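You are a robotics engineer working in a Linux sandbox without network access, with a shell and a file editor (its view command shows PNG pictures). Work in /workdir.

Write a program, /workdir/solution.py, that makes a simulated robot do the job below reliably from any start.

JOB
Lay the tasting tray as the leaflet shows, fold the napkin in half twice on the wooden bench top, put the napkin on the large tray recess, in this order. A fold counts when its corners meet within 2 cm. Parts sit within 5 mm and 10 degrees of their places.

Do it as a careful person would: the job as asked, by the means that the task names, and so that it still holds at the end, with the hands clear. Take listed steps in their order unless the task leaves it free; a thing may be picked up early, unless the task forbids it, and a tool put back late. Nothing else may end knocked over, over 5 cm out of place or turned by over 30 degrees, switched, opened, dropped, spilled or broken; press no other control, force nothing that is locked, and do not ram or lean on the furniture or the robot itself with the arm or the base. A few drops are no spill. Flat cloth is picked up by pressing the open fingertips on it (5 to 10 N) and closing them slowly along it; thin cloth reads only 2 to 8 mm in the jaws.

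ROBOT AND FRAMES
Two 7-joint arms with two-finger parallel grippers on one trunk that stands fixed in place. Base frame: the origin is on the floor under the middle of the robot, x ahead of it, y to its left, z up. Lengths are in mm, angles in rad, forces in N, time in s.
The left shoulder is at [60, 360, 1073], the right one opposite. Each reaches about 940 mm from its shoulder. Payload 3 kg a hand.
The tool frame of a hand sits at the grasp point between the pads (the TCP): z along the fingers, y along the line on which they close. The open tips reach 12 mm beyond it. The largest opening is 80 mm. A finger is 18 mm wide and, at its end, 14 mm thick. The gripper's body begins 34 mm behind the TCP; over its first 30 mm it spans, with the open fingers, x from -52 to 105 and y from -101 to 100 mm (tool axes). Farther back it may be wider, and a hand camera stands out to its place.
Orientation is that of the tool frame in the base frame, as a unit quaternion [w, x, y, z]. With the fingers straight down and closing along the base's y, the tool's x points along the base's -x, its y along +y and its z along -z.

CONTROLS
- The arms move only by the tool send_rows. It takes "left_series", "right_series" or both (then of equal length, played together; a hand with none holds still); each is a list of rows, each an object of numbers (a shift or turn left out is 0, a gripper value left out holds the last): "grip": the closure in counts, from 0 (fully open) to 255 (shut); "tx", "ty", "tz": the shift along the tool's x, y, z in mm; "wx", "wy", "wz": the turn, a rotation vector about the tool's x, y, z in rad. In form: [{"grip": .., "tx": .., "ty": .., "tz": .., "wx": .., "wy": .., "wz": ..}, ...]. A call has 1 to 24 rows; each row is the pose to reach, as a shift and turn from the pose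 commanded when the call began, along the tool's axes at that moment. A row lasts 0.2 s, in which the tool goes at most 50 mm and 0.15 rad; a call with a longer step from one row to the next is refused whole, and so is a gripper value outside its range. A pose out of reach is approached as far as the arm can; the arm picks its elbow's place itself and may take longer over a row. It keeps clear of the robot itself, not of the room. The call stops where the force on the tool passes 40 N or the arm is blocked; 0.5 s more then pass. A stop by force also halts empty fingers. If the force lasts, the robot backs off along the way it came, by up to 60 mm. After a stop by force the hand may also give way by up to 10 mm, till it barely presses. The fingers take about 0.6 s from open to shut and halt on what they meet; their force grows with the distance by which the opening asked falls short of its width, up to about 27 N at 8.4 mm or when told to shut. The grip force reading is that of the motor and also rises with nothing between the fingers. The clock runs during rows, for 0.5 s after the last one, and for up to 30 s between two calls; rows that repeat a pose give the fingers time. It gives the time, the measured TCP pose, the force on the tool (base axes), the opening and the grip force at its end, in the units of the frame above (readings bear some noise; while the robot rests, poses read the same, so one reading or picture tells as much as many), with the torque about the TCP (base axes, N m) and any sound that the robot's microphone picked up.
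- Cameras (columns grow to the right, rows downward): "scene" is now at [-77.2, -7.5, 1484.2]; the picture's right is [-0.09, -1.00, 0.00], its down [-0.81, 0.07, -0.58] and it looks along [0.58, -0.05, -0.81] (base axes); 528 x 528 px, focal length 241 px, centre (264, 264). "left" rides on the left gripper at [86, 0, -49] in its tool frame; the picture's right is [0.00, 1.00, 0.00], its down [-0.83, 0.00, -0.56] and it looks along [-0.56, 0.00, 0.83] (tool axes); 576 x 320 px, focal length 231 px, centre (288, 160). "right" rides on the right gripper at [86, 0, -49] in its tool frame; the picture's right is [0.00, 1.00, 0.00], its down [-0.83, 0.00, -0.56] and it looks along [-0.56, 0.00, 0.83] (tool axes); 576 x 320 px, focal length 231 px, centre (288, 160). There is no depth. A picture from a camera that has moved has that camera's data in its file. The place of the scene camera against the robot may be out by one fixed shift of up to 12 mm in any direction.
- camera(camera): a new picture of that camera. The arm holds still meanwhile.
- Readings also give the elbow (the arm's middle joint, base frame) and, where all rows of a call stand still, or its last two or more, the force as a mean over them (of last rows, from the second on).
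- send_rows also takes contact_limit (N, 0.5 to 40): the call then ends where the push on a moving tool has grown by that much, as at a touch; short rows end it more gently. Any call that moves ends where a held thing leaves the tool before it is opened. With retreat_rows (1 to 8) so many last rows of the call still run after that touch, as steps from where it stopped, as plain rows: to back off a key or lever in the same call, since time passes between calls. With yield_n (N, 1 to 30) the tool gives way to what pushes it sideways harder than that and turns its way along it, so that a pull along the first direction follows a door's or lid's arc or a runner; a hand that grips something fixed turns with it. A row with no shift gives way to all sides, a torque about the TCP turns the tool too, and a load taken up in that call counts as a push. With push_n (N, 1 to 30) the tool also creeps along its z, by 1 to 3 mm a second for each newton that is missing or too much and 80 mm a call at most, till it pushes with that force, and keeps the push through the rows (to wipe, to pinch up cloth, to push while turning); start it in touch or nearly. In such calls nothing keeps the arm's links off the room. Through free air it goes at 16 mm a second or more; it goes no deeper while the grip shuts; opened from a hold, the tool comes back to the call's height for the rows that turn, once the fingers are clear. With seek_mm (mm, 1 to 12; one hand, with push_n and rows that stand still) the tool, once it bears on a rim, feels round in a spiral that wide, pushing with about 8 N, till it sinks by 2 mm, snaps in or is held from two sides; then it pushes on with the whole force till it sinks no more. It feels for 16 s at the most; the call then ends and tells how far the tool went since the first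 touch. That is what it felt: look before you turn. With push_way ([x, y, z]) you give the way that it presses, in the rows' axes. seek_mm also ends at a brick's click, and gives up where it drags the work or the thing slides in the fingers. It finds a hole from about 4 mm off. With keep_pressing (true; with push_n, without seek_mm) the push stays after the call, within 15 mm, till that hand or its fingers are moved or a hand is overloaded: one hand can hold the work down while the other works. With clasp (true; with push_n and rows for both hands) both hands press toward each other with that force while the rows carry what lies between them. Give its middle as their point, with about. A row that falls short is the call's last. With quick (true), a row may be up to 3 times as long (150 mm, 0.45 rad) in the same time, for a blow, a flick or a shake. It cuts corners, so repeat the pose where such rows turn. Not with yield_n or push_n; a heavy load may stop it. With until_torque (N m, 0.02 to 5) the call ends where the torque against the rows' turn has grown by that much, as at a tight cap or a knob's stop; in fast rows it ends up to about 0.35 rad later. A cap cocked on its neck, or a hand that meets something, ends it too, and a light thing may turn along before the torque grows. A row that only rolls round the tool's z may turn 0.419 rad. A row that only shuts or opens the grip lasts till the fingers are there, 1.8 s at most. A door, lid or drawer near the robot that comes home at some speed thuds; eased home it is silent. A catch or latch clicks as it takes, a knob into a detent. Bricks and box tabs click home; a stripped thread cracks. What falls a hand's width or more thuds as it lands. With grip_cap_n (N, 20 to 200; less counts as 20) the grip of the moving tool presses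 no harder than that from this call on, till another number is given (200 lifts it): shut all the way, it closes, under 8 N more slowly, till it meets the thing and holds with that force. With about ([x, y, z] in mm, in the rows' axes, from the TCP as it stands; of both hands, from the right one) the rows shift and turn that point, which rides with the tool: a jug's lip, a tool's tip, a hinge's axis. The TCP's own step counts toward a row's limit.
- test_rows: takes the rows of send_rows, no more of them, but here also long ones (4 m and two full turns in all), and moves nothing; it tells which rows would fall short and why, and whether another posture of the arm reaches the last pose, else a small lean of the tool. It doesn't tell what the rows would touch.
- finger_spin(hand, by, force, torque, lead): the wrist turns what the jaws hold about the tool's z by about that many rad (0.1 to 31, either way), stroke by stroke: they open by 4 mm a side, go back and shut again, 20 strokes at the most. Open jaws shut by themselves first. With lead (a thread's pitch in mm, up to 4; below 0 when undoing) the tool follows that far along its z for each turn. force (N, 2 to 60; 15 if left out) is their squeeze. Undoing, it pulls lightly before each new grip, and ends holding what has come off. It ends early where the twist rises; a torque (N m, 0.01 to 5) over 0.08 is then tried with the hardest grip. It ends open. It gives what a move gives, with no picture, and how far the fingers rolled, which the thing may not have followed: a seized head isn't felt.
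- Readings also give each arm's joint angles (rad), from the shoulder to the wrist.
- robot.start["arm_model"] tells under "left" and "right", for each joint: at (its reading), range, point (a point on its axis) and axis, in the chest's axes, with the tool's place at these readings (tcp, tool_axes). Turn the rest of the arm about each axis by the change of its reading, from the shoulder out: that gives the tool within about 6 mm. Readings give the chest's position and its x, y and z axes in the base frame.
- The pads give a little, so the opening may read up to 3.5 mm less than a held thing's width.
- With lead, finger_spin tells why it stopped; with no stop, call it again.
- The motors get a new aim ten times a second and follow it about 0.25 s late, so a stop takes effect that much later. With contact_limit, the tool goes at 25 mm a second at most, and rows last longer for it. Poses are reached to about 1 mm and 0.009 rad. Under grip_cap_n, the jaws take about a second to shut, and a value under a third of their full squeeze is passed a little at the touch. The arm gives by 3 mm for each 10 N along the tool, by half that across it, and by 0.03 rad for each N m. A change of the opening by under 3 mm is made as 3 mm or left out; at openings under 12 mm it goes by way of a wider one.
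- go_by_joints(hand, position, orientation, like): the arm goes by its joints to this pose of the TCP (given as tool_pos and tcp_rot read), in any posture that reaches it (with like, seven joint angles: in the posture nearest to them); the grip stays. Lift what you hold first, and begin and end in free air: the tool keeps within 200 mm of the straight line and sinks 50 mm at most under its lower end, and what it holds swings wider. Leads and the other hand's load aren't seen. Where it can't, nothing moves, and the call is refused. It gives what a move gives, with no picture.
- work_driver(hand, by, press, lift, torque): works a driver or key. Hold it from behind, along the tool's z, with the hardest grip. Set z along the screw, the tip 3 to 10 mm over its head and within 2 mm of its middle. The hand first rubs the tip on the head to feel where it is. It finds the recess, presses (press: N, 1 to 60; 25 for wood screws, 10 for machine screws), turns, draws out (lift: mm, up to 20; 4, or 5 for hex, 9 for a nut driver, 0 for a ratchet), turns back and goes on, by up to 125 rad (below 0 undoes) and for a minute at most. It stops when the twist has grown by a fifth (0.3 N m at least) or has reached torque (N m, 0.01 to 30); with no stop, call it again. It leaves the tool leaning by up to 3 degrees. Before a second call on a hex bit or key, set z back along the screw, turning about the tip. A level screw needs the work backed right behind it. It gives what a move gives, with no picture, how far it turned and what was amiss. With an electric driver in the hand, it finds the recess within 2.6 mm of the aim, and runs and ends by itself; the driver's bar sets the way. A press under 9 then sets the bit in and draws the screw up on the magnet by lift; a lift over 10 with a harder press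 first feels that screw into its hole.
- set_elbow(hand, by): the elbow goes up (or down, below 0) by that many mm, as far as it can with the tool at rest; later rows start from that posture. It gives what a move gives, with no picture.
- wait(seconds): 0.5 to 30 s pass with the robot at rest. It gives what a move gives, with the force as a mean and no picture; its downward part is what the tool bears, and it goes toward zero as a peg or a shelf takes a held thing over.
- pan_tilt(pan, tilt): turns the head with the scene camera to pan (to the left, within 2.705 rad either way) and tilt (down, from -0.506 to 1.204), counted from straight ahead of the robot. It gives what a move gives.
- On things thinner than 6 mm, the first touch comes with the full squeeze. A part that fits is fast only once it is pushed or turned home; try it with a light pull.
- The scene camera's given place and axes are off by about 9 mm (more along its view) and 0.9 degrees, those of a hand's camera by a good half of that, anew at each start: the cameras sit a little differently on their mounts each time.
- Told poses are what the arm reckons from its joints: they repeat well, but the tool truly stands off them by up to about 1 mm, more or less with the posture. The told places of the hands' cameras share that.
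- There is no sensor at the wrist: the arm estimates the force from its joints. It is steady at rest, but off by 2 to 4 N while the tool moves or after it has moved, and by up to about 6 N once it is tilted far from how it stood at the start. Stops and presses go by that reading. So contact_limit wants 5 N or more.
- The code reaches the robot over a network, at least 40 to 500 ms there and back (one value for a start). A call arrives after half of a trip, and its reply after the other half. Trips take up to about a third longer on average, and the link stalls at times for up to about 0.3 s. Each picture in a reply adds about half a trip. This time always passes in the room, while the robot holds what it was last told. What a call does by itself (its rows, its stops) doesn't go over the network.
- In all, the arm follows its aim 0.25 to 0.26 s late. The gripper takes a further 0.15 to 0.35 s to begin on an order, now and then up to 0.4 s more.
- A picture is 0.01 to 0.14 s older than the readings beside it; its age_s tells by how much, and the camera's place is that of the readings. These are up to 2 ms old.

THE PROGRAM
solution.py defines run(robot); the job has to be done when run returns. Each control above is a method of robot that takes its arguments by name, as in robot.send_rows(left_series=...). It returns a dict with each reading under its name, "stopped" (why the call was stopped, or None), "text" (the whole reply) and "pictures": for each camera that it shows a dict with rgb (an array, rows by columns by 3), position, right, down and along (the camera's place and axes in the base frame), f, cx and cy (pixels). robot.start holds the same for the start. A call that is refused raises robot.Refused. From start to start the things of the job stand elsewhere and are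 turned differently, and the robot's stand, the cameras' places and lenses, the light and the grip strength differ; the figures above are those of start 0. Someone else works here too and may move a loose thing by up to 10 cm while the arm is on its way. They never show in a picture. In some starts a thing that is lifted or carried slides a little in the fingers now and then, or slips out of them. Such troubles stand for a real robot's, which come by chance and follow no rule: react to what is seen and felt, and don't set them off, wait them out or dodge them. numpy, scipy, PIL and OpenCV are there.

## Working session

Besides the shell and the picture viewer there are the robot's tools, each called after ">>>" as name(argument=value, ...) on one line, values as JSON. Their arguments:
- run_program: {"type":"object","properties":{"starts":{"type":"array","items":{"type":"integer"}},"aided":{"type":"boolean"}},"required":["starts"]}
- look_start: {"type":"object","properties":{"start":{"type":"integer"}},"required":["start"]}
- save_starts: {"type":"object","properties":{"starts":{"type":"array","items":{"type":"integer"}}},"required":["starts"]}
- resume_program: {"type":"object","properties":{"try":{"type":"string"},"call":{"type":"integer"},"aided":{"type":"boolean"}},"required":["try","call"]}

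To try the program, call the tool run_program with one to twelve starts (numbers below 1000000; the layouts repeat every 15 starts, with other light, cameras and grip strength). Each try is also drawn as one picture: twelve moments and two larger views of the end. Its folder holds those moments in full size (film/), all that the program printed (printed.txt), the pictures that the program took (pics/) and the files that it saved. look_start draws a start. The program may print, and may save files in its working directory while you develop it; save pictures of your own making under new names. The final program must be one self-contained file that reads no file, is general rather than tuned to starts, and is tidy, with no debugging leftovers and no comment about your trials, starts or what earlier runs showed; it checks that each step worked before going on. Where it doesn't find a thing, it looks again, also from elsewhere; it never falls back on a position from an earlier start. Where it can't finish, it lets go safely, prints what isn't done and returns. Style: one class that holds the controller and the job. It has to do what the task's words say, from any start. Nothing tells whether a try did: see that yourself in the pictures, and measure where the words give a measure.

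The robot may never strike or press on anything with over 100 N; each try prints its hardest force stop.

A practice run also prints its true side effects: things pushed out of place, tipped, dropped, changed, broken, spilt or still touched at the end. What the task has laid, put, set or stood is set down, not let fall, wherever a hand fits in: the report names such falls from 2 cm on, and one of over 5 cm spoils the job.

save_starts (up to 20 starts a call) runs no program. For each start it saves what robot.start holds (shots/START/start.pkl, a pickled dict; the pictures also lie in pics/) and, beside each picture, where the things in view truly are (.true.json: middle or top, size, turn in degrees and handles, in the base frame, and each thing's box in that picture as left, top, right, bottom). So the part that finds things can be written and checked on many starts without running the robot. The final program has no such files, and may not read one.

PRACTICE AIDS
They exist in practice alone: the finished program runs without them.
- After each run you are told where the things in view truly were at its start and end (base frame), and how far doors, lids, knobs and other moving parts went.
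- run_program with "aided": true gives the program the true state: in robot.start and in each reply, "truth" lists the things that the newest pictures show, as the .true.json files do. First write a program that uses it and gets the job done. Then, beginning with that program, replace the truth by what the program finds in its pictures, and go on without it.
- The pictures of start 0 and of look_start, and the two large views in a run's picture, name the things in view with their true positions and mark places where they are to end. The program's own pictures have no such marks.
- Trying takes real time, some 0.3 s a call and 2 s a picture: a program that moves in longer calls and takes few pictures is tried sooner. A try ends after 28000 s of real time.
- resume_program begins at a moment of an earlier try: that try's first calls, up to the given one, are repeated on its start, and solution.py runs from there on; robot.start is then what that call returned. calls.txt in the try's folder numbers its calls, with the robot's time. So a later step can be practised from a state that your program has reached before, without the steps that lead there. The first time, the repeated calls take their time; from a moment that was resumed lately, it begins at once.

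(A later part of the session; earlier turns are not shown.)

View /tmp/a.png

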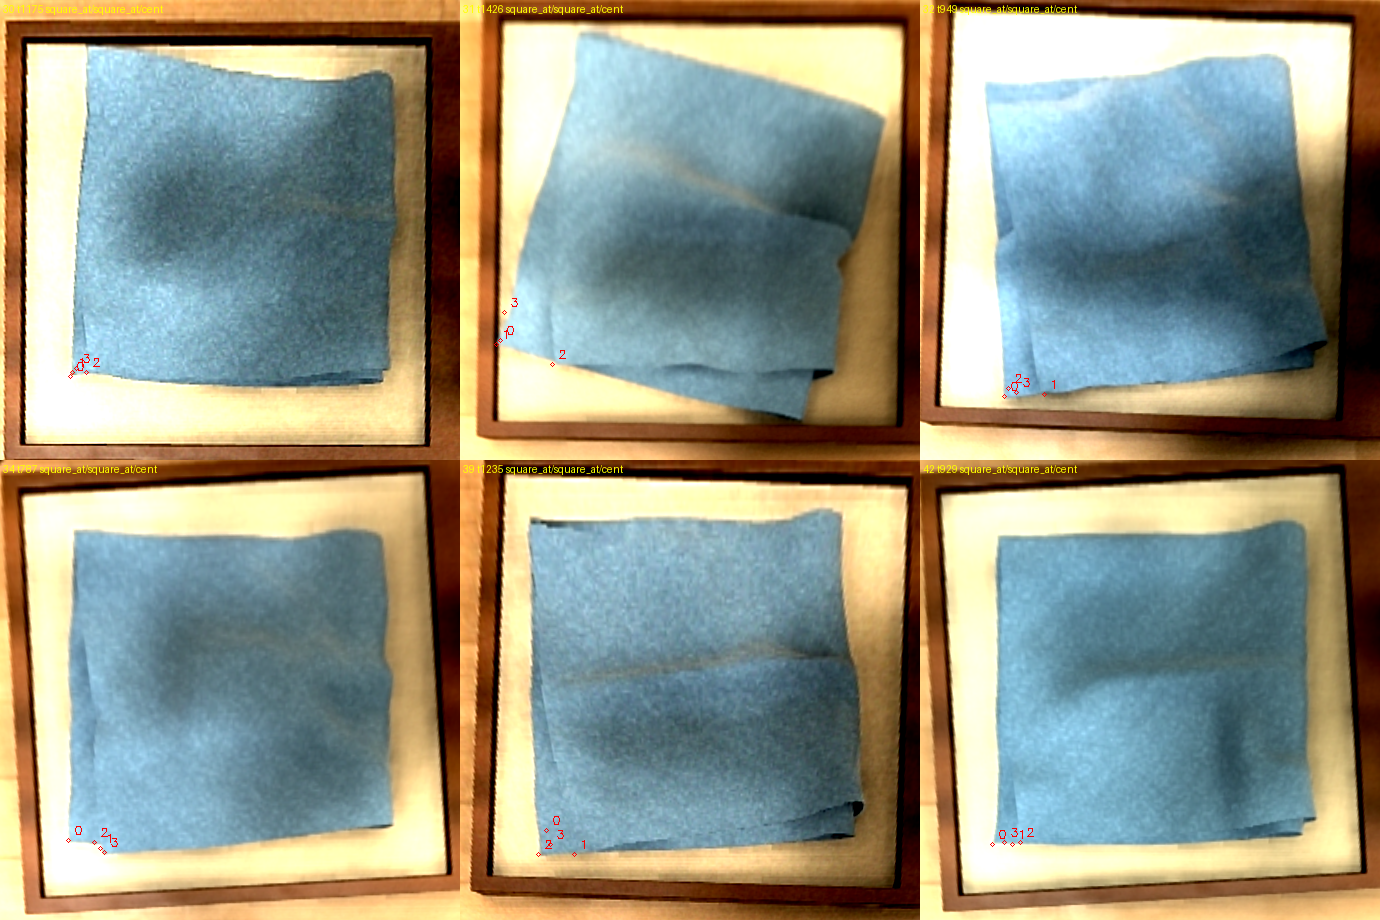

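```bash
cd /workdir; cd dev; cat mr.py; cat p0_head.py; sed -n 1,40p p3_tray.py
```

```text
# mr.py MARKER e_x.py RUN... : dev build for resume_program at the (last) log line of each RUN that holds MARKER (RUN@call gives the call)
import sys,pickle,base64,glob,build,os,re
S=[]
for run in sys.argv[3:]:
    run,*at=run.split('@')
    d='/workdir/runs/'+run
    D=pickle.load(open(d+'/dump.pkl','rb')); D.pop('shots'); D.pop('extra',None)
    calls=[(int(l.split()[0]),float(l.split()[1]),l.split()[3]) for l in open(d+'/calls.txt') if l[0].isdigit()]
    if at: c=[x for x in calls if x[0]==int(at[0])][0]
    else:
        t=float([l for l in open(d+'/log.txt') if re.search(sys.argv[1],l)][-1].split()[0])
        c=[x for x in calls if x[1]<t+0.9][-1]
    S.append((c[1],D)); print(run,c)
src=build.source().rstrip('\n')+'\n'+open('e_log.py').read()+open('e_cloth.py').read()+'''
import base64
def resumed(robot, cls=None):
    S = pickle.loads(base64.b64decode(%r))
    D = min(S, key=lambda s: abs(s[0] - robot.start['clock']))[1]
    robot.start.setdefault('arm_model', D['model'])
    j = (cls or Cl)(robot)
    j.mount, j.tray, j.wood, j.laid = D['mount'], D['tray'], D['wood'], D['laid']
    j.more = dict(D.get('more', {}))
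    for k, v in j.more.items(): setattr(j, k, v)
    return j
'''%base64.b64encode(pickle.dumps(S)).decode()+open(sys.argv[2]).read()
open('/workdir/solution.py','w').write(src); compile(src,'s','exec')
"""Lays the tasting tray, spreads and folds the napkin, and puts it in the large recess.

Lengths are in mm and angles in degrees, in the robot's base frame unless said otherwise.
"""
import itertools
from types import SimpleNamespace as Record

import cv2
import numpy as np
from scipy import ndimage
from scipy.optimize import least_squares
from scipy.spatial import cKDTree
from scipy.spatial.transform import Rotation


class TastingJob:
    """The controller of both arms, what the cameras find, and the steps of the job."""

    class Trouble(Exception):
        """A step did not go as planned."""

    HANDS = ("left", "right")
    UP = np.array([0.0, 0.0, 1.0])
    CAMERA_IN_TOOL = np.array([86.0, 0.0, -49.0])
    TIP = 12.0
    WRIST_SENSE = {"left": 1, "right": -1}
    EASY_POSTURE = np.array([0.0, 0.2, 0.0, 1.9, 0.0, 1.1, 0.0])

    def __init__(self, robot):
        self.robot = robot
        self.setbacks = (self.Trouble, robot.Refused, ValueError, IndexError)
        self.state = robot.start
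        self.model = robot.start["arm_model"]
        self.mount = {hand: np.zeros(6) for hand in self.HANDS}
        self.wood = {}
        self.tray = None
        self.loose = {}
        self.laid = {}
        self.lane = None

    # ------------------------------------------------------------------ the tray

    # In the tray's frame, x runs to its back, y to its left, and z is zero on the floor of the hollows.
    TRAY_HALF = np.array([110.0, 212.5])
    TRAY_BASE = 8.7
    TRAY_DEPTH = 3.6
    # Each hollow's middle and half sizes, named by what the leaflet puts there.
    HOLLOWS = {"napkin": (0.0, 102.3, 102.0, 102.0),
               "lemon": (12.0, -43.0, 23.0, 23.0), "raspberry": (12.0, -109.1, 23.0, 23.0),
               "pistachio": (-58.1, -43.0, 23.0, 23.0), "chocolate": (-58.1, -109.1, 23.0, 23.0),
               "card": (78.2, -100.1, 5.3, 45.9),
               "inner fork": (-22.0, -159.2, 66.9, 7.8), "outer fork": (-22.0, -193.3, 66.9, 7.8)}

    def from_tray(self, points, tray=None):
        tray = self.tray if tray is None else tray
        return np.asarray(points, float) @ self.turn("z", tray[3]).T + tray[:3]

    def to_tray(self, points):
        return (np.asarray(points, float) - self.tray[:3]) @ self.turn("z", self.tray[3])

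    @property
    def bench(self):
        return self.tray[2] - self.TRAY_BASE

    def search_tray(self, view, height):
        """The tray's rough pose (x, y, z, yaw) in a picture, and how well it matches."""
        cell = 3.0
        middle = self.on_level(view, view.centre, height)
        points = self.grid(middle[:2] - [350, 520], middle[:2] + [400, 520], cell, height)
        pixels = self.project(view, points)
        seen = self.sample(view.clear, pixels) > 0.99
        level = np.log(self.sample(view.smooth[..., 1], pixels) + 10)
        level = np.where(seen, level - np.median(level[seen]), 0).astype(np.float32)
        patch = self.grid((-105, -210), (106, 211), cell, 0.0)
        best = (-1.0, None)
        for yaw in range(-24, 25, 3):
            local = patch @ self.turn("z", yaw)
            pattern = -(np.abs(local[..., :2]) < self.TRAY_HALF).all(-1).astype(np.float32)
            for x, y, half_x, half_y in self.HOLLOWS.values():
                pattern[(np.abs(local[..., 0] - x) < half_x) & (np.abs(local[..., 1] - y) < half_y)] = 0.3
```

```bash
cd /workdir/dev; cat p1_motion.py
```

```text
    # ------------------------------------------------------------------ geometry

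    @staticmethod
    def turn(axis, degrees):
        """The rotation matrix about an axis, given as a letter or a vector."""
        axis = np.eye(3)["xyz".index(axis)] if isinstance(axis, str) else np.asarray(axis, float)
        return cv2.Rodrigues(axis / np.linalg.norm(axis) * np.radians(degrees))[0]

    @classmethod
    def facing(cls, yaw=0.0, pitch=0.0, roll=0.0):
        """A tool orientation. At zero the fingers point down and the camera is on the robot's side;
        pitch swings the fingers away from the camera, roll swings them along the closing line."""
        return cls.turn("z", yaw) @ cls.turn("y", -pitch) @ cls.turn("x", roll) @ np.diag([-1.0, 1.0, -1.0])

    @staticmethod
    def unit(vector):
        vector = np.asarray(vector, float)
        return vector / np.maximum(np.linalg.norm(vector, axis=-1, keepdims=True), 1e-9)

    @staticmethod
    def wrap(degrees, period=360.0):
        return (degrees + period / 2) % period - period / 2

    @staticmethod
    def heading(vector):
        return float(np.degrees(np.arctan2(vector[1], vector[0])))

    # ------------------------------------------------------------------ kinematics

    def forward(self, hand, angles):
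        """The tool's pose at these joint angles, and a point and the axis of each joint."""
        arm = self.model[hand]
        rot, shift = np.eye(3), np.array(self.state["chest position"], float)
        points, axes = np.zeros((7, 3)), np.zeros((7, 3))
        for i in range(7):
            point, axis = np.array(arm["point"][i]), np.array(arm["axis"][i])
            points[i], axes[i] = rot @ point + shift, rot @ axis
            rot = rot @ cv2.Rodrigues(axis * (angles[i] - arm["at"][i]))[0]
            shift = points[i] - rot @ point
        return rot @ np.array(arm["tcp"]) + shift, rot @ np.array(arm["tool_axes"]).T, points, axes

    def posture(self, hand, place, rot, seed=None):
        """Joint angles with the elbow up that reach a pose well inside the limits, or None."""
        low, high = np.array(self.model[hand]["range"]).T + np.array([[0.1], [-0.1]])
        low[3] = 0.62
        if seed is None:
            starts = [np.r_[self.EASY_POSTURE[:6], wrist] for wrist in np.linspace(low[6], high[6], 7)[1::2]]
            starts.sort(key=lambda q: -np.trace(self.forward(hand, q)[1].T @ rot))
        else:
            starts = [np.array(seed, float)]
        pull = np.array([0.0, 0.0, 1.0, 0.0, 0.5, 0.0, 0.0])
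        for angles in starts[:2]:
            for step in range(60):
                here, frame, points, axes = self.forward(hand, angles)
                error = np.r_[(place - here) / 300, cv2.Rodrigues(rot @ frame.T)[0].ravel()]
                if step > 12 and np.linalg.norm(error) < 0.002:
                    return angles
                jacobian = np.r_[np.cross(axes, here - points).T / 300, axes.T]
                stuck = ((angles <= low) | (angles >= high)) & ((jacobian.T @ error > 0) == (angles >= high))
                jacobian[:, stuck] = 0
                inverse = jacobian.T @ np.linalg.inv(jacobian @ jacobian.T + 0.002 * np.eye(6))
                change = inverse @ error
                if step < 12:
                    change -= 0.3 * (np.eye(7) - inverse @ jacobian) @ (pull * angles)
                angles = np.clip(angles + change * min(1.0, 0.5 / (np.abs(change).max() + 1e-9)), low, high)
        return None

    # ------------------------------------------------------------------ moving

    def pose(self, hand):
        w, x, y, z = self.state[hand + "_tcp_rot"]
        return np.array(self.state[hand + "_tool_pos"], float), Rotation.from_quat([x, y, z, w]).as_matrix()

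    def gap(self, hand):
        return float(self.state[hand + "_finger_gap"])

    def joints(self, hand):
        return np.array(self.state[hand + "_joint angles"], float)

    def call(self, control, **arguments):
        """Runs a control, keeps its readings and tells whether it ran to its end."""
        self.state = getattr(self.robot, control)(**arguments)
        return not self.state["stopped"]

    @staticmethod
    def counts(gap):
        return float(np.clip(255 * (1 - gap / 80), 0, 255))

    def elbow_drift(self, hand):
        """Along straight moves the elbow drifts to the side, where it may meet the trunk."""
        angles = self.joints(hand)
        return abs(angles[2] * np.sin(angles[1]))

    def follow(self, paths, step=38.0, swing=0.12, **options):
        """Takes one or both hands through lists of poses, in step with each other, and tells whether they
        got to the end. A pose is (place, orientation) or (place, orientation, finger gap)."""
        trail = {hand: [] for hand in paths}
        last = {hand: self.pose(hand) for hand in paths}
        for poses in zip(*paths.values()):
            legs = {hand: (np.asarray(pose[0], float) - last[hand][0],
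                           Rotation.from_matrix(last[hand][1].T @ pose[1]).as_rotvec())
                    for hand, pose in zip(paths, poses)}
            count = 1 + int(max(max(np.linalg.norm(d) / step, np.linalg.norm(w) / swing) for d, w in legs.values()))
            for hand, pose in zip(paths, poses):
                (place, rot), (shift, spin) = last[hand], legs[hand]
                trail[hand] += [(place + shift * t, rot @ cv2.Rodrigues(spin * t)[0], *pose[2:])
                                for t in np.arange(1, count + 1) / count]
                last[hand] = (np.asarray(pose[0], float), pose[1])
        total = len(next(iter(trail.values())))
        for batch in np.array_split(np.arange(total), -(-total // 22)):
            series = {}
            for hand in paths:
                if not options and self.elbow_drift(hand) > 0.35:
                    self.call("set_elbow", hand=hand, by=150)
                place, rot = self.pose(hand)
                rows = []
                for index in batch:
                    there, frame, *gap = trail[hand][index]
                    values = np.r_[rot.T @ (there - place), Rotation.from_matrix(rot.T @ frame).as_rotvec()]
                    rows.append(dict(zip(("tx", "ty", "tz", "wx", "wy", "wz"), values.tolist())))
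                    if gap:
                        rows[-1]["grip"] = self.counts(gap[0])
                series[hand + "_series"] = rows
            if not self.call("send_rows", **series, **options):
                return False
            for hand in paths:
                (place, rot), (there, frame, *_) = self.pose(hand), trail[hand][batch[-1]]
                if np.linalg.norm(there - place) > 10 or Rotation.from_matrix(rot.T @ frame).magnitude() > 0.1:
                    return False
        return True

    def line(self, hand, place, rot=None, **options):
        """A straight move; tells whether it ran to its end."""
        return self.follow({hand: [(place, self.pose(hand)[1] if rot is None else rot)]}, **options)

    def settle(self, hand, place, rot, within=0.5):
        """Takes out what is left of the error after a move."""
        for _ in range(3):
            here, frame = self.pose(hand)
            if np.linalg.norm(place - here) < within and Rotation.from_matrix(frame.T @ rot).magnitude() < 0.007:
                return
            self.line(hand, place, rot, step=10)

    def set_gap(self, hand, gap, rows=1, **options):
        gaps = np.linspace(self.gap(hand), gap, rows + 1)[1:]
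        return self.call("send_rows", **{hand + "_series": [{"grip": self.counts(g)} for g in gaps]}, **options)

    def jump(self, hand, place, rot, seed=None):
        """A move by the joints through free air, into the posture with the elbow up."""
        place = np.asarray(place, float)
        angles = self.posture(hand, place, rot, seed)
        if angles is None:
            return False
        x, y, z, w = Rotation.from_matrix(rot).as_quat().tolist()
        try:
            return self.call("go_by_joints", hand=hand, position=place.tolist(), orientation=[w, x, y, z],
                             like=angles.tolist())
        except self.robot.Refused:
            return False

    def hand_boxes(self, gap):
        """The fingers, body and camera as boxes (low corner, high corner) in the tool's frame."""
        boxes = [((-52, -101, -140), (45, 101, -34)), ((0, -32, -140), (106, 32, -34))]
        for top, end, thick in ((-6, self.TIP, 14), (-12, -6, 18), (-18, -12, 22), (-34, -18, 30)):
            boxes += [((-10, gap / 2, top), (10, gap / 2 + thick, end)), ((-10, -gap / 2 - thick, top), (10, -gap / 2, end))]
        return np.array(boxes, float)

    def hand_depth(self, rot, gap=80.0, boxes=slice(None)):
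        """How far the lowest point of the hand lies below the TCP."""
        low, high = np.moveaxis(self.hand_boxes(gap)[boxes], 1, 0)
        return float(np.maximum(-low * rot[2], -high * rot[2]).sum(1).max())

    def clearance(self, place, rot, gap, points):
        """The least distance from the hand to any of the points; below zero where one is inside it."""
        if len(points) == 0:
            return np.inf
        low, high = np.moveaxis(self.hand_boxes(gap), 1, 0)
        local = ((points - place) @ rot)[:, None]
        outside = np.maximum(low - local, local - high)
        return float((np.linalg.norm(np.maximum(outside, 0), axis=-1) + np.minimum(outside.max(-1), 0)).min())

    def crowds(self, hand, place, rot):
        """Whether a hand at this pose would come too close to the other one."""
        there, frame = self.pose("right" if hand == "left" else "left")
        points = np.array([point for low, high in self.hand_boxes(80)[:3]
                           for point in itertools.product(*np.linspace(low, high, 5).T)])
        return self.clearance(place, rot, 80, there + points @ frame.T) < 15

    def travel(self, hand, place, rot):
        """Takes an empty hand to a pose, passing above all that stands on the bench."""
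        place = np.asarray(place, float)
        if self.posture(hand, place, rot) is None or self.crowds(hand, place, rot):
            return False
        here, frame = self.pose(hand)
        ceiling = (self.bench if self.tray is not None else place[2] - 300) + 85
        floor = ceiling + max(self.hand_depth(rot), self.hand_depth(frame))
        spin = self.posture(hand, place, rot, self.joints(hand))
        near = (spin is not None and np.linalg.norm(place - here) < 250 and self.elbow_drift(hand) < 0.3
                and np.abs(spin - self.joints(hand)).max() < 1.2)
        floor += 0 if near else 35
        above = [np.r_[point[:2], max(point[2], floor)] for point in (here, place)]
        if near:
            return self.follow({hand: [(above[0], frame), (above[1], rot), (place, rot)]})
        if here[2] < floor - 1:
            self.line(hand, above[0], frame)
        if not self.jump(hand, above[1], rot):
            return False
        return above[1][2] < place[2] + 1 or self.line(hand, place, rot)

    def park(self, hand):
        """Takes a hand out of the other one's way."""
        home = np.array([430.0, 560.0 if hand == "left" else -450.0, 1030.0])
        if np.linalg.norm(self.pose(hand)[0] - home) > 20 and not self.travel(hand, home, self.facing()):
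            self.follow({hand: [(np.r_[self.pose(hand)[0][:2], home[2]], self.pose(hand)[1]), (home, self.facing())]})

    def take_turn(self, hand):
        self.park("right" if hand == "left" else "left")
```

```bash
cd /workdir/dev; sed -n '1,/LAID/p' ../runs/057_start34/log.txt | grep -v elbow | cut -c1-190 | tail -50
```

```text
27 search card
47 inspect lemon [ 626.4 -183.2  761.5] 1.00 err [-0.6  0.8 -1.5] yaw -1 tilt 0/2
66 pick lemon right True cost 0.1 [-0.3  0.   6.3] pitch 0 lean 0 gap 38.9 16.8
66   route lemon 22 top 34  cpu 0.4
77   carried lemon 38.9 err [-1.6  1.2 -2.3] yaw -1 tilt 1/0
91 seated lemon True [ 1.2  0.6 -0.3] 0.95 err [-1.3  0.6 -2.3] yaw 0 tilt 0/2
108 inspect raspberry [727.9  36.5 755.6] 0.82 err [-0.1 -1.5 -2.4] yaw 0 tilt 0/3
132 pick raspberry right True cost 0.1 [ 0.2 -0.   5.9] pitch 0 lean 0 gap 39.8 16.5
132   route raspberry 69 top 34  cpu 0.5
149   carried raspberry 39.8 err [-2.3  0.8 -2.4] yaw -1 tilt 1/0
165 seated raspberry True [-0.6 -0.2  1.6] 0.95 err [-0.9  0.3 -1.4] yaw 1 tilt 0/2
177 inspect pistachio [ 599.5 -264.7  760.7] 0.94 err [-0.5  0.3 -2.3] yaw -0 tilt 0/2
196 pick pistachio right True cost 0.1 [-0.2  0.   6.4] pitch 0 lean 0 gap 39.5 16.6
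196   route pistachio 23 top 34  cpu 0.4
207   carried pistachio 39.5 err [-0.5  0.6 -3.4] yaw 0 tilt 1/0
224 seated pistachio True [ 0.4 -0.5  0.3] 0.91 err [-0.7  0.3 -1.7] yaw 0 tilt 0/0
234 inspect chocolate [574.5 -31.1 758.5] 0.98 err [-0.5 -0.1 -2.5] yaw 1 tilt 8/8
252 pick chocolate right True cost 0.1 [0.  0.2 6.6] pitch 0 lean 0 gap 39.5 16.4
252   route chocolate 55 top 34  cpu 0.5
263   carried chocolate 39.5 err [-0.5  0.4 -2.2] yaw 0 tilt 0/0
279 seated chocolate True [ 0.5  0.1 -0. ] 0.64 err [-0.6  0.3 -2. ] yaw 0 tilt 0/1
289 inspect card [592.9  82.1 777.8] 0.96 err [-0.1 -1.  -0.7] yaw -0 tilt 0/0
307 pick card right True cost 0.0 [-0.  -0.2  8.9] pitch 0 lean 17 gap 1.7 26.3
307   route card 57 top 42  cpu 0.6
316   carried card 1.7 err [-0.4  0.2 -1.7] yaw 0 tilt 17/17
336   card before release [ 69.8 -99.   38. ] 18 [ 64.7 -99.8  50. ]
349 seated card False [0.4 0.  0. ] 0.01 err [23.3  1.1  9.3] yaw -0 tilt 56/0
357 search card
385 Traceback (most recent call last):
  File "solution.py", line 2462, in run
    j.lay_tray(j.calibrate())
    ~~~~~~~~~~^^^^^^^^^^^^^^^
  File "solution.py", line 1431, in lay_tray
    self.lay(slot)
    ~~~~~~~~^^^^^^
  File "solution.py", line 1391, in lay
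    part = self.inspect(slot)
  File "solution.py", line 2308, in inspect
    p = super().inspect(slot); self.log('inspect', slot, p.place, '%.2f' % p.support, self.truth_of(p)); return p
  File "solution.py", line 962, in inspect
    self.search_for(slot)
    ~~~~~~~~~~~~~~~^^^^^^
  File "solution.py", line 2310, in search_for
    self.log('search', slot); super().search_for(slot)
                              ~~~~~~~~~~~~~~~~~~^^^^^^
  File "solution.py", line 916, in search_for
    raise self.Trouble(f"the {slot} is not in sight")
<run_path>.TastingJob.Trouble: the card is not in sight

385 MARK LAID
```

```bash
cd /workdir/dev; sed -n '/def route/,$p' p5_lay.py
```

```text
    def route(self, slot, hand, hold, place, rot):
        """The lowest way for a held part to a pose of the tool: to a spot with room to turn, then in from one side."""
        part, (here, frame) = self.loose[slot], self.pose(hand)
        relief, (points, room) = self.relief(slot), self.underside(part, hold)
        upright = self.turn("z", self.heading((rot @ hold[1].T)[:, 0])) @ hold[1]
        turns = self.turning(hand, place, rot if part.kind != "card" else upright)

        def leg(start, end, rots):
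            spots = np.linspace(start, end, max(len(rots), 2 + int(np.linalg.norm((end - start)[:2]) / 10)))
            rots = np.array([rots[int(t)] for t in np.linspace(0.5, len(rots) - 0.5, len(spots))])
            offsets = np.einsum("kij,nj->kni", rots, points)
            needs = (relief(spots[:, None] + offsets) + room - offsets[..., 2]).max(1)
            return [(np.r_[spot[:2], need], rot) for spot, need, rot in zip(spots, needs, rots)]

        def within_reach(way):
            return all(self.posture(hand, *way[k]) is not None for k in {0, len(way) // 2, -1})

        goal, lean = self.to_tray(place), Rotation.from_matrix(turns[-1].T @ rot).as_rotvec()
        leaning = [turns[-1] @ cv2.Rodrigues(t * lean)[0] for t in np.linspace(0, 1, 6)]
        pivots = [here] + [self.from_tray((x, y, 0)) for x in (-215, -165, -45, 0)
                           for y in (goal[1], goal[1] - 75, 60, 110, self.to_tray(here)[1])]
        outs = [leg(here, pivot, turns[:1]) + spin for pivot in pivots if within_reach(spin := leg(pivot, pivot, turns))]
        ways = [leg(here, place, turns + leaning)]
        for shift in ((0, 0, 0), (-60, 0, 0), (-150, 0, 0), (0, -70, 0), (0, 80, 0), (0, 125, 0), (-20, 125, 0)):
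            entry = self.from_tray(goal + shift)
            for before, after in [(leaning, leaning[-1:])] + [(leaning[:1], leaning)] * (part.kind == "card"):
                last = leg(entry, place, after)
                if within_reach(last):
                    ways += [out + leg(out[-1][0], entry, before) + last for out in outs]

        def cost(way):
            heights = np.array([spot[2] for spot, _ in way]) - self.bench - hold[0][2] - self.STANCE[part.kind]
            slants = [1 - (turned @ hold[1].T)[2, 2] for _, turned in way]
            return heights.max() + np.sum(heights + 10) / 120 + 6 * np.sum(slants)

        ways.sort(key=cost)
        return next((way for way in ways[:25] if all(self.posture(hand, *pose) is not None for pose in way[::4])), ways[0])

    def carry(self, slot, hand, hold, place, rot):
        """Carries a held part to a pose of the tool, close over what is under it so that it cannot fall far."""
        part, (here, frame) = self.loose[slot], self.pose(hand)
        way = self.route(slot, hand, hold, place, rot)
        heights = ndimage.maximum_filter1d([spot[2] for spot, _ in way[:-1]] + [max(place[2], way[-1][0][2])], 5)
        poses = [(np.r_[spot[:2], height], turned) for (spot, turned), height in zip(way, heights)]
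        poses = [((here + poses[0][0]) / 2, frame)] + poses[:-1:2] + poses[-1:]
        for first in range(0, len(poses), 10):
            if not self.follow({hand: poses[first:first + 10]}, step=30) or not self.holding(hand, part):
                raise self.Trouble(f"the {part.name} did not get to its place in the fingers")

    def fork_hold(self, view, part, hold):
        """How a fork lies in the fingers by the hand's own picture, as it may have slid along them."""
        place, frame = view.tool
        held = self.held_part(view.hand, part, hold)
        fits = [self.fit_part(Record(**{**vars(held), "place": held.place + shift * held.rot[:, 0]}), [view],
                              np.array([8, 0.3, 0.5, 0.2, 1, 0.3]), (4, 2), held.rot) for shift in range(-36, 37, 9)]
        fit = max(fits, key=lambda fit: self.overlap(view, fit))
        slide = (fit.place - held.place) @ held.rot[:, 0]
        return hold if abs(slide) < 3 or fit.support < 0.5 else (hold[0] - [slide, 0, 0], hold[1])

    def overlap(self, view, part):
        """How well a part's shape covers the pixels of its colour."""
        mask = np.zeros(view.clear.shape, np.float32)
        pixels = self.project(view, part.place + self.hull_points(part.kind) @ part.rot.T)
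        cv2.fillConvexPoly(mask, cv2.convexHull(np.round(pixels).astype(np.int32)), 1.0)
        return float(np.sum(mask * view.clear * (self.likeness(view, part.name) - 0.4)))

    def put_down(self, slot, hand, plan, relay):
        """Carries a held part to its goal, sets it down there and lets go."""
        part = self.loose[slot]
        turned = self.turn("z", self.tray[3]).T @ plan.goal[1]
        hover = self.HEADROOM[part.kind] + (5 if part.kind != "card" else 10)

        def target(lift):
            if plan.lean:
                place, rot = self.leaning_card(plan.lean, 2.5)
            else:
                place = plan.goal[0] if relay else self.seat(slot).place
                rot = self.turn("z", self.tray[3]) @ turned
            return self.tool_for(place + lift * rot[:, 2], rot, plan.hold)

        self.carry(slot, hand, plan.hold, *target(hover))
        for _ in range(3):
            view = self.shoot(hand)
            if not self.holding(hand, part):
                raise self.Trouble(f"the {part.name} slipped out of the fingers")
            if not self.track_tray(view) and not relay and self.tray_has_moved():
                self.carry(slot, hand, plan.hold, *target(hover))
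                view = self.shoot(hand)
                self.track_tray(view)
            if part.kind == "fork":
                plan.hold = self.fork_hold(view, part, plan.hold)
            if not relay and self.clearance(*target(0), self.WIDTH[part.kind], self.obstacles(slot, rim=False)) < -2:
                return self.put_aside(slot, hand, plan)
            self.settle(hand, *target(hover), within=0.4)
            self.line(hand, *target(1.0 if part.kind == "fork" else -0.5), step=1.3, contact_limit=7)
            here, frame = self.pose(hand)
            upright = self.held_part(hand, part, plan.hold).rot[:, 2]
            early = (here - target(0)[0]) @ upright - (3.0 if plan.lean else 0.0)
            if early < 5.5 or part.kind == "fork":
                break
            # It touched down too soon: it has slid out along the fingers.
            plan.hold = (plan.hold[0] + (early + 1) * plan.hold[1][:, 2] / plan.hold[1][2, 2], plan.hold[1])
            hover = 9
            self.line(hand, here + hover * upright, frame, step=4)
        if plan.lean:
            # The foot's far edge rests on the slot's far rim: drawn back to the near wall, it drops in.
            here = here + self.turn("z", self.tray[3]) @ [-4.0, 0, 0.3]
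            self.line(hand, here, frame, step=0.8)
            self.line(hand, here - 4.5 * upright, frame, step=0.6, contact_limit=7)
        self.set_gap(hand, self.RELEASE_GAP[part.kind])
        here, frame = self.pose(hand)
        self.loose[slot] = self.held_part(hand, part, plan.hold)
        if plan.lean:
            self.loose[slot] = self.seat(slot)
            here = self.tool_for(self.seat(slot).place, self.seat(slot).rot, plan.hold)[0]
            self.line(hand, here, frame, step=3)
        self.line(hand, here + 35 * self.UP, frame, step=8)
        self.line(hand, here + 60 * self.UP, frame)
        return not relay

    def put_aside(self, slot, hand, plan):
        """Sets a part that cannot be seated as it is held down in the large recess, to be taken afresh."""
        part = self.seat(slot)
        plan.goal, plan.lean = (self.from_tray((-35, 60, self.STANCE[part.kind])), plan.goal[1]), 0
        return self.put_down(slot, hand, plan, True)

    def look_at_seat(self, place, pitch, distance):
        views = [self.look_at("right", place, distance, yaw, pitch, (0, 12, 24)) for yaw in (-25, 25)]
        views = [view for view in views if view is not None]
        if not views or not self.track_tray(views[-1]):
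            self.refind_tray()
        return views

    def measure_seated(self, slot, views):
        """A part fitted to the pictures at its hollow, and whether it sits in it."""
        seat = self.seat(slot)
        slack = np.array([8, 8, 2, 8, 8, 10.0]) if seat.kind != "fork" else np.array([8, 8, 3, 1, 6, 10.0])
        part = self.fit_part(seat, views, slack, (6, 3, 2, 2))
        top = self.SHAPES[seat.kind][0][2] * (part.rot[:, 2] - self.UP) * (seat.kind == "cake")
        off = (part.place + top - seat.place) @ seat.rot
        askew = np.degrees(Rotation.from_matrix(seat.rot.T @ part.rot).magnitude())
        seen = part.support > 0.45 or (part.kind == "cake" and part.pearls == len(views) > 0)
        return part, bool(seen and np.abs(off[:2]).max() < 3.1 and abs(off[2]) < (2.0 if slot == "card" else 2.5) and askew < 5.5)

    def check_seated(self, slot):
        """Looks whether a part sits in its hollow, and enters it as laid or loose."""
        self.laid[slot] = self.seat(slot)
        views = self.look_at_seat(self.seat(slot).place, *((12, 190) if slot == "card" else (-5, 170)))
        part, sits = self.measure_seated(slot, views)
        del self.laid[slot]
        self.loose.pop(slot, None)
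        (self.laid if sits else self.loose)[slot] = part
        return sits

    def check_tray(self):
        """Looks over all that has been laid, and lays again what no longer sits in its hollow."""
        self.take_turn("right")
        views = self.look_at_seat(self.from_tray((-10, -110, 20)), 5, 235)
        for slot in list(self.laid):
            if not self.measure_seated(slot, views)[1] and not self.check_seated(slot):
                self.lay(slot)

    def let_go(self, hand):
        """Sets down whatever the hand still holds, opens it and lifts it clear."""
        here, frame = self.pose(hand)
        if self.state[hand + "_grasp_force"] > 5 and self.gap(hand) > 0.5:
            self.line(hand, np.r_[here[:2], self.bench + self.hand_depth(frame) + 1], frame, step=5, contact_limit=7)
        self.set_gap(hand, min(self.gap(hand) + 14, 80))
        here, frame = self.pose(hand)
        self.line(hand, np.r_[here[:2], max(here[2], self.bench + 130)], frame, step=20)
        self.set_gap(hand, 80)

    def stand_card_up(self, turn):
        """Takes the fallen card by the faces of its top, which overhangs the bench, turns it so far and stands it up."""
        card = self.loose["card"]
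        top = Record(origin=(card.place + 27.5 * card.rot[:, 0])[:2], yaw=self.heading(-card.rot[:, 0]))

        def station(along, lift, roll):
            """The pose that has the card's foot so far behind the place of its top, and so high."""
            sine, cosine = np.sin(np.radians(roll)), np.cos(np.radians(roll))
            return self.brink_pose(top, along - 46 * sine, 0, lift + 46 * cosine + 4.3 * sine, roll)

        for hand in self.HANDS:
            self.park(hand)
        self.set_gap("left", 80)
        if not (self.jump("left", *station(0, 95, 70), self.FLIPPED_WRIST) and self.line("left", *station(15, 0, 75))):
            raise self.Trouble("the left hand did not get to the bench's edge")
        self.line("left", *station(67, 0, 75), step=5, contact_limit=8)
        self.set_gap("left", 0, rows=8)
        self.call("wait", seconds=0.5)
        self.follow({"left": [station(*values) for values in ((67, 8, 75), (72, 12, 48), (85, 12, 12), (95, 12, 0))]}, step=10)
        self.loose["card"] = self.new_part("card", self.over_bench(self.spot(95, 0, top), self.STANCE["card"]), 0)
        if self.holding("left", self.loose["card"]):
            rot = self.pose("left")[1]
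            tips = self.pose("left")[0] + self.TIP * rot[:, 2]
            poses = [(tips - self.TIP * frame[:, 2], frame) for frame in (self.turn("z", yaw) @ rot for yaw in range(0, turn + 1, 15))]
            self.follow({"left": list(itertools.takewhile(lambda pose: self.posture("left", *pose) is not None, poses))})
            self.line("left", self.pose("left")[0] - 13 * self.UP, step=1.3, contact_limit=7)
        self.set_gap("left", self.RELEASE_GAP["card"])
        self.rise("left", by=60)

    def lay(self, slot):
        """Brings one part into its hollow, by way of the large recess where one grasp will not do."""
        fallen = backward = False
        for _ in range(10):
            part = self.inspect(slot)
            backward = backward if fallen else part.rot[0, 0] > 0
            fallen = part.kind == "fallen card"
            if fallen and self.lane is None:
                self.survey_bench()
            options = [(None if fallen else self.plan_move(slot, "right", False), "right", False)]
            if options[0][0] is None or options[0][0].tight:
                options += [(self.plan_move(slot, hand, True), hand, True) for hand in self.HANDS]
            options = [option for option in options if option[0] is not None]
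            if not options:
                raise self.Trouble(f"the {slot} is out of reach")
            plan, hand, relay = min(options, key=lambda option: (option[0].tight, option[2], option[0].cost))
            if not self.pick(slot, hand, plan):
                continue
            try:
                if self.put_down(slot, hand, plan, relay) and self.check_seated(slot):
                    return
            except self.Trouble as trouble:
                self.note(trouble)
                self.loose[slot] = self.held_part(hand, self.loose[slot], plan.hold)
                self.let_go(hand)
                self.take_turn("right")
                self.refind_tray()
            else:
                if fallen and self.on_lane(self.loose[slot].place[:2])[0] < 8:
                    self.stand_card_up(180 if backward else 0)
        raise self.Trouble(f"the {slot} does not sit in its place")

    def lay_tray(self, views):
        """The leaflet's steps: the four cakes, the card, the two forks."""
        for view in views:
            self.note_parts(view)
        for slot in self.CAKES + ("card",):
            if slot not in self.loose:
                self.search_for(slot)
        while cakes := [name for name in self.CAKES if name not in self.laid]:
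            plans = {name: self.plan_move(name, "right", False) for name in cakes if name in self.loose}
            # Those at the back go first, as they are not to be carried over the others.
            self.lay(min(cakes, key=lambda name: (plans[name].cost if plans.get(name) else 20) - self.HOLLOWS[name][0] / 12))
        for slot in ("card", "inner fork", "outer fork"):
            self.lay(slot)
        self.check_tray()
```

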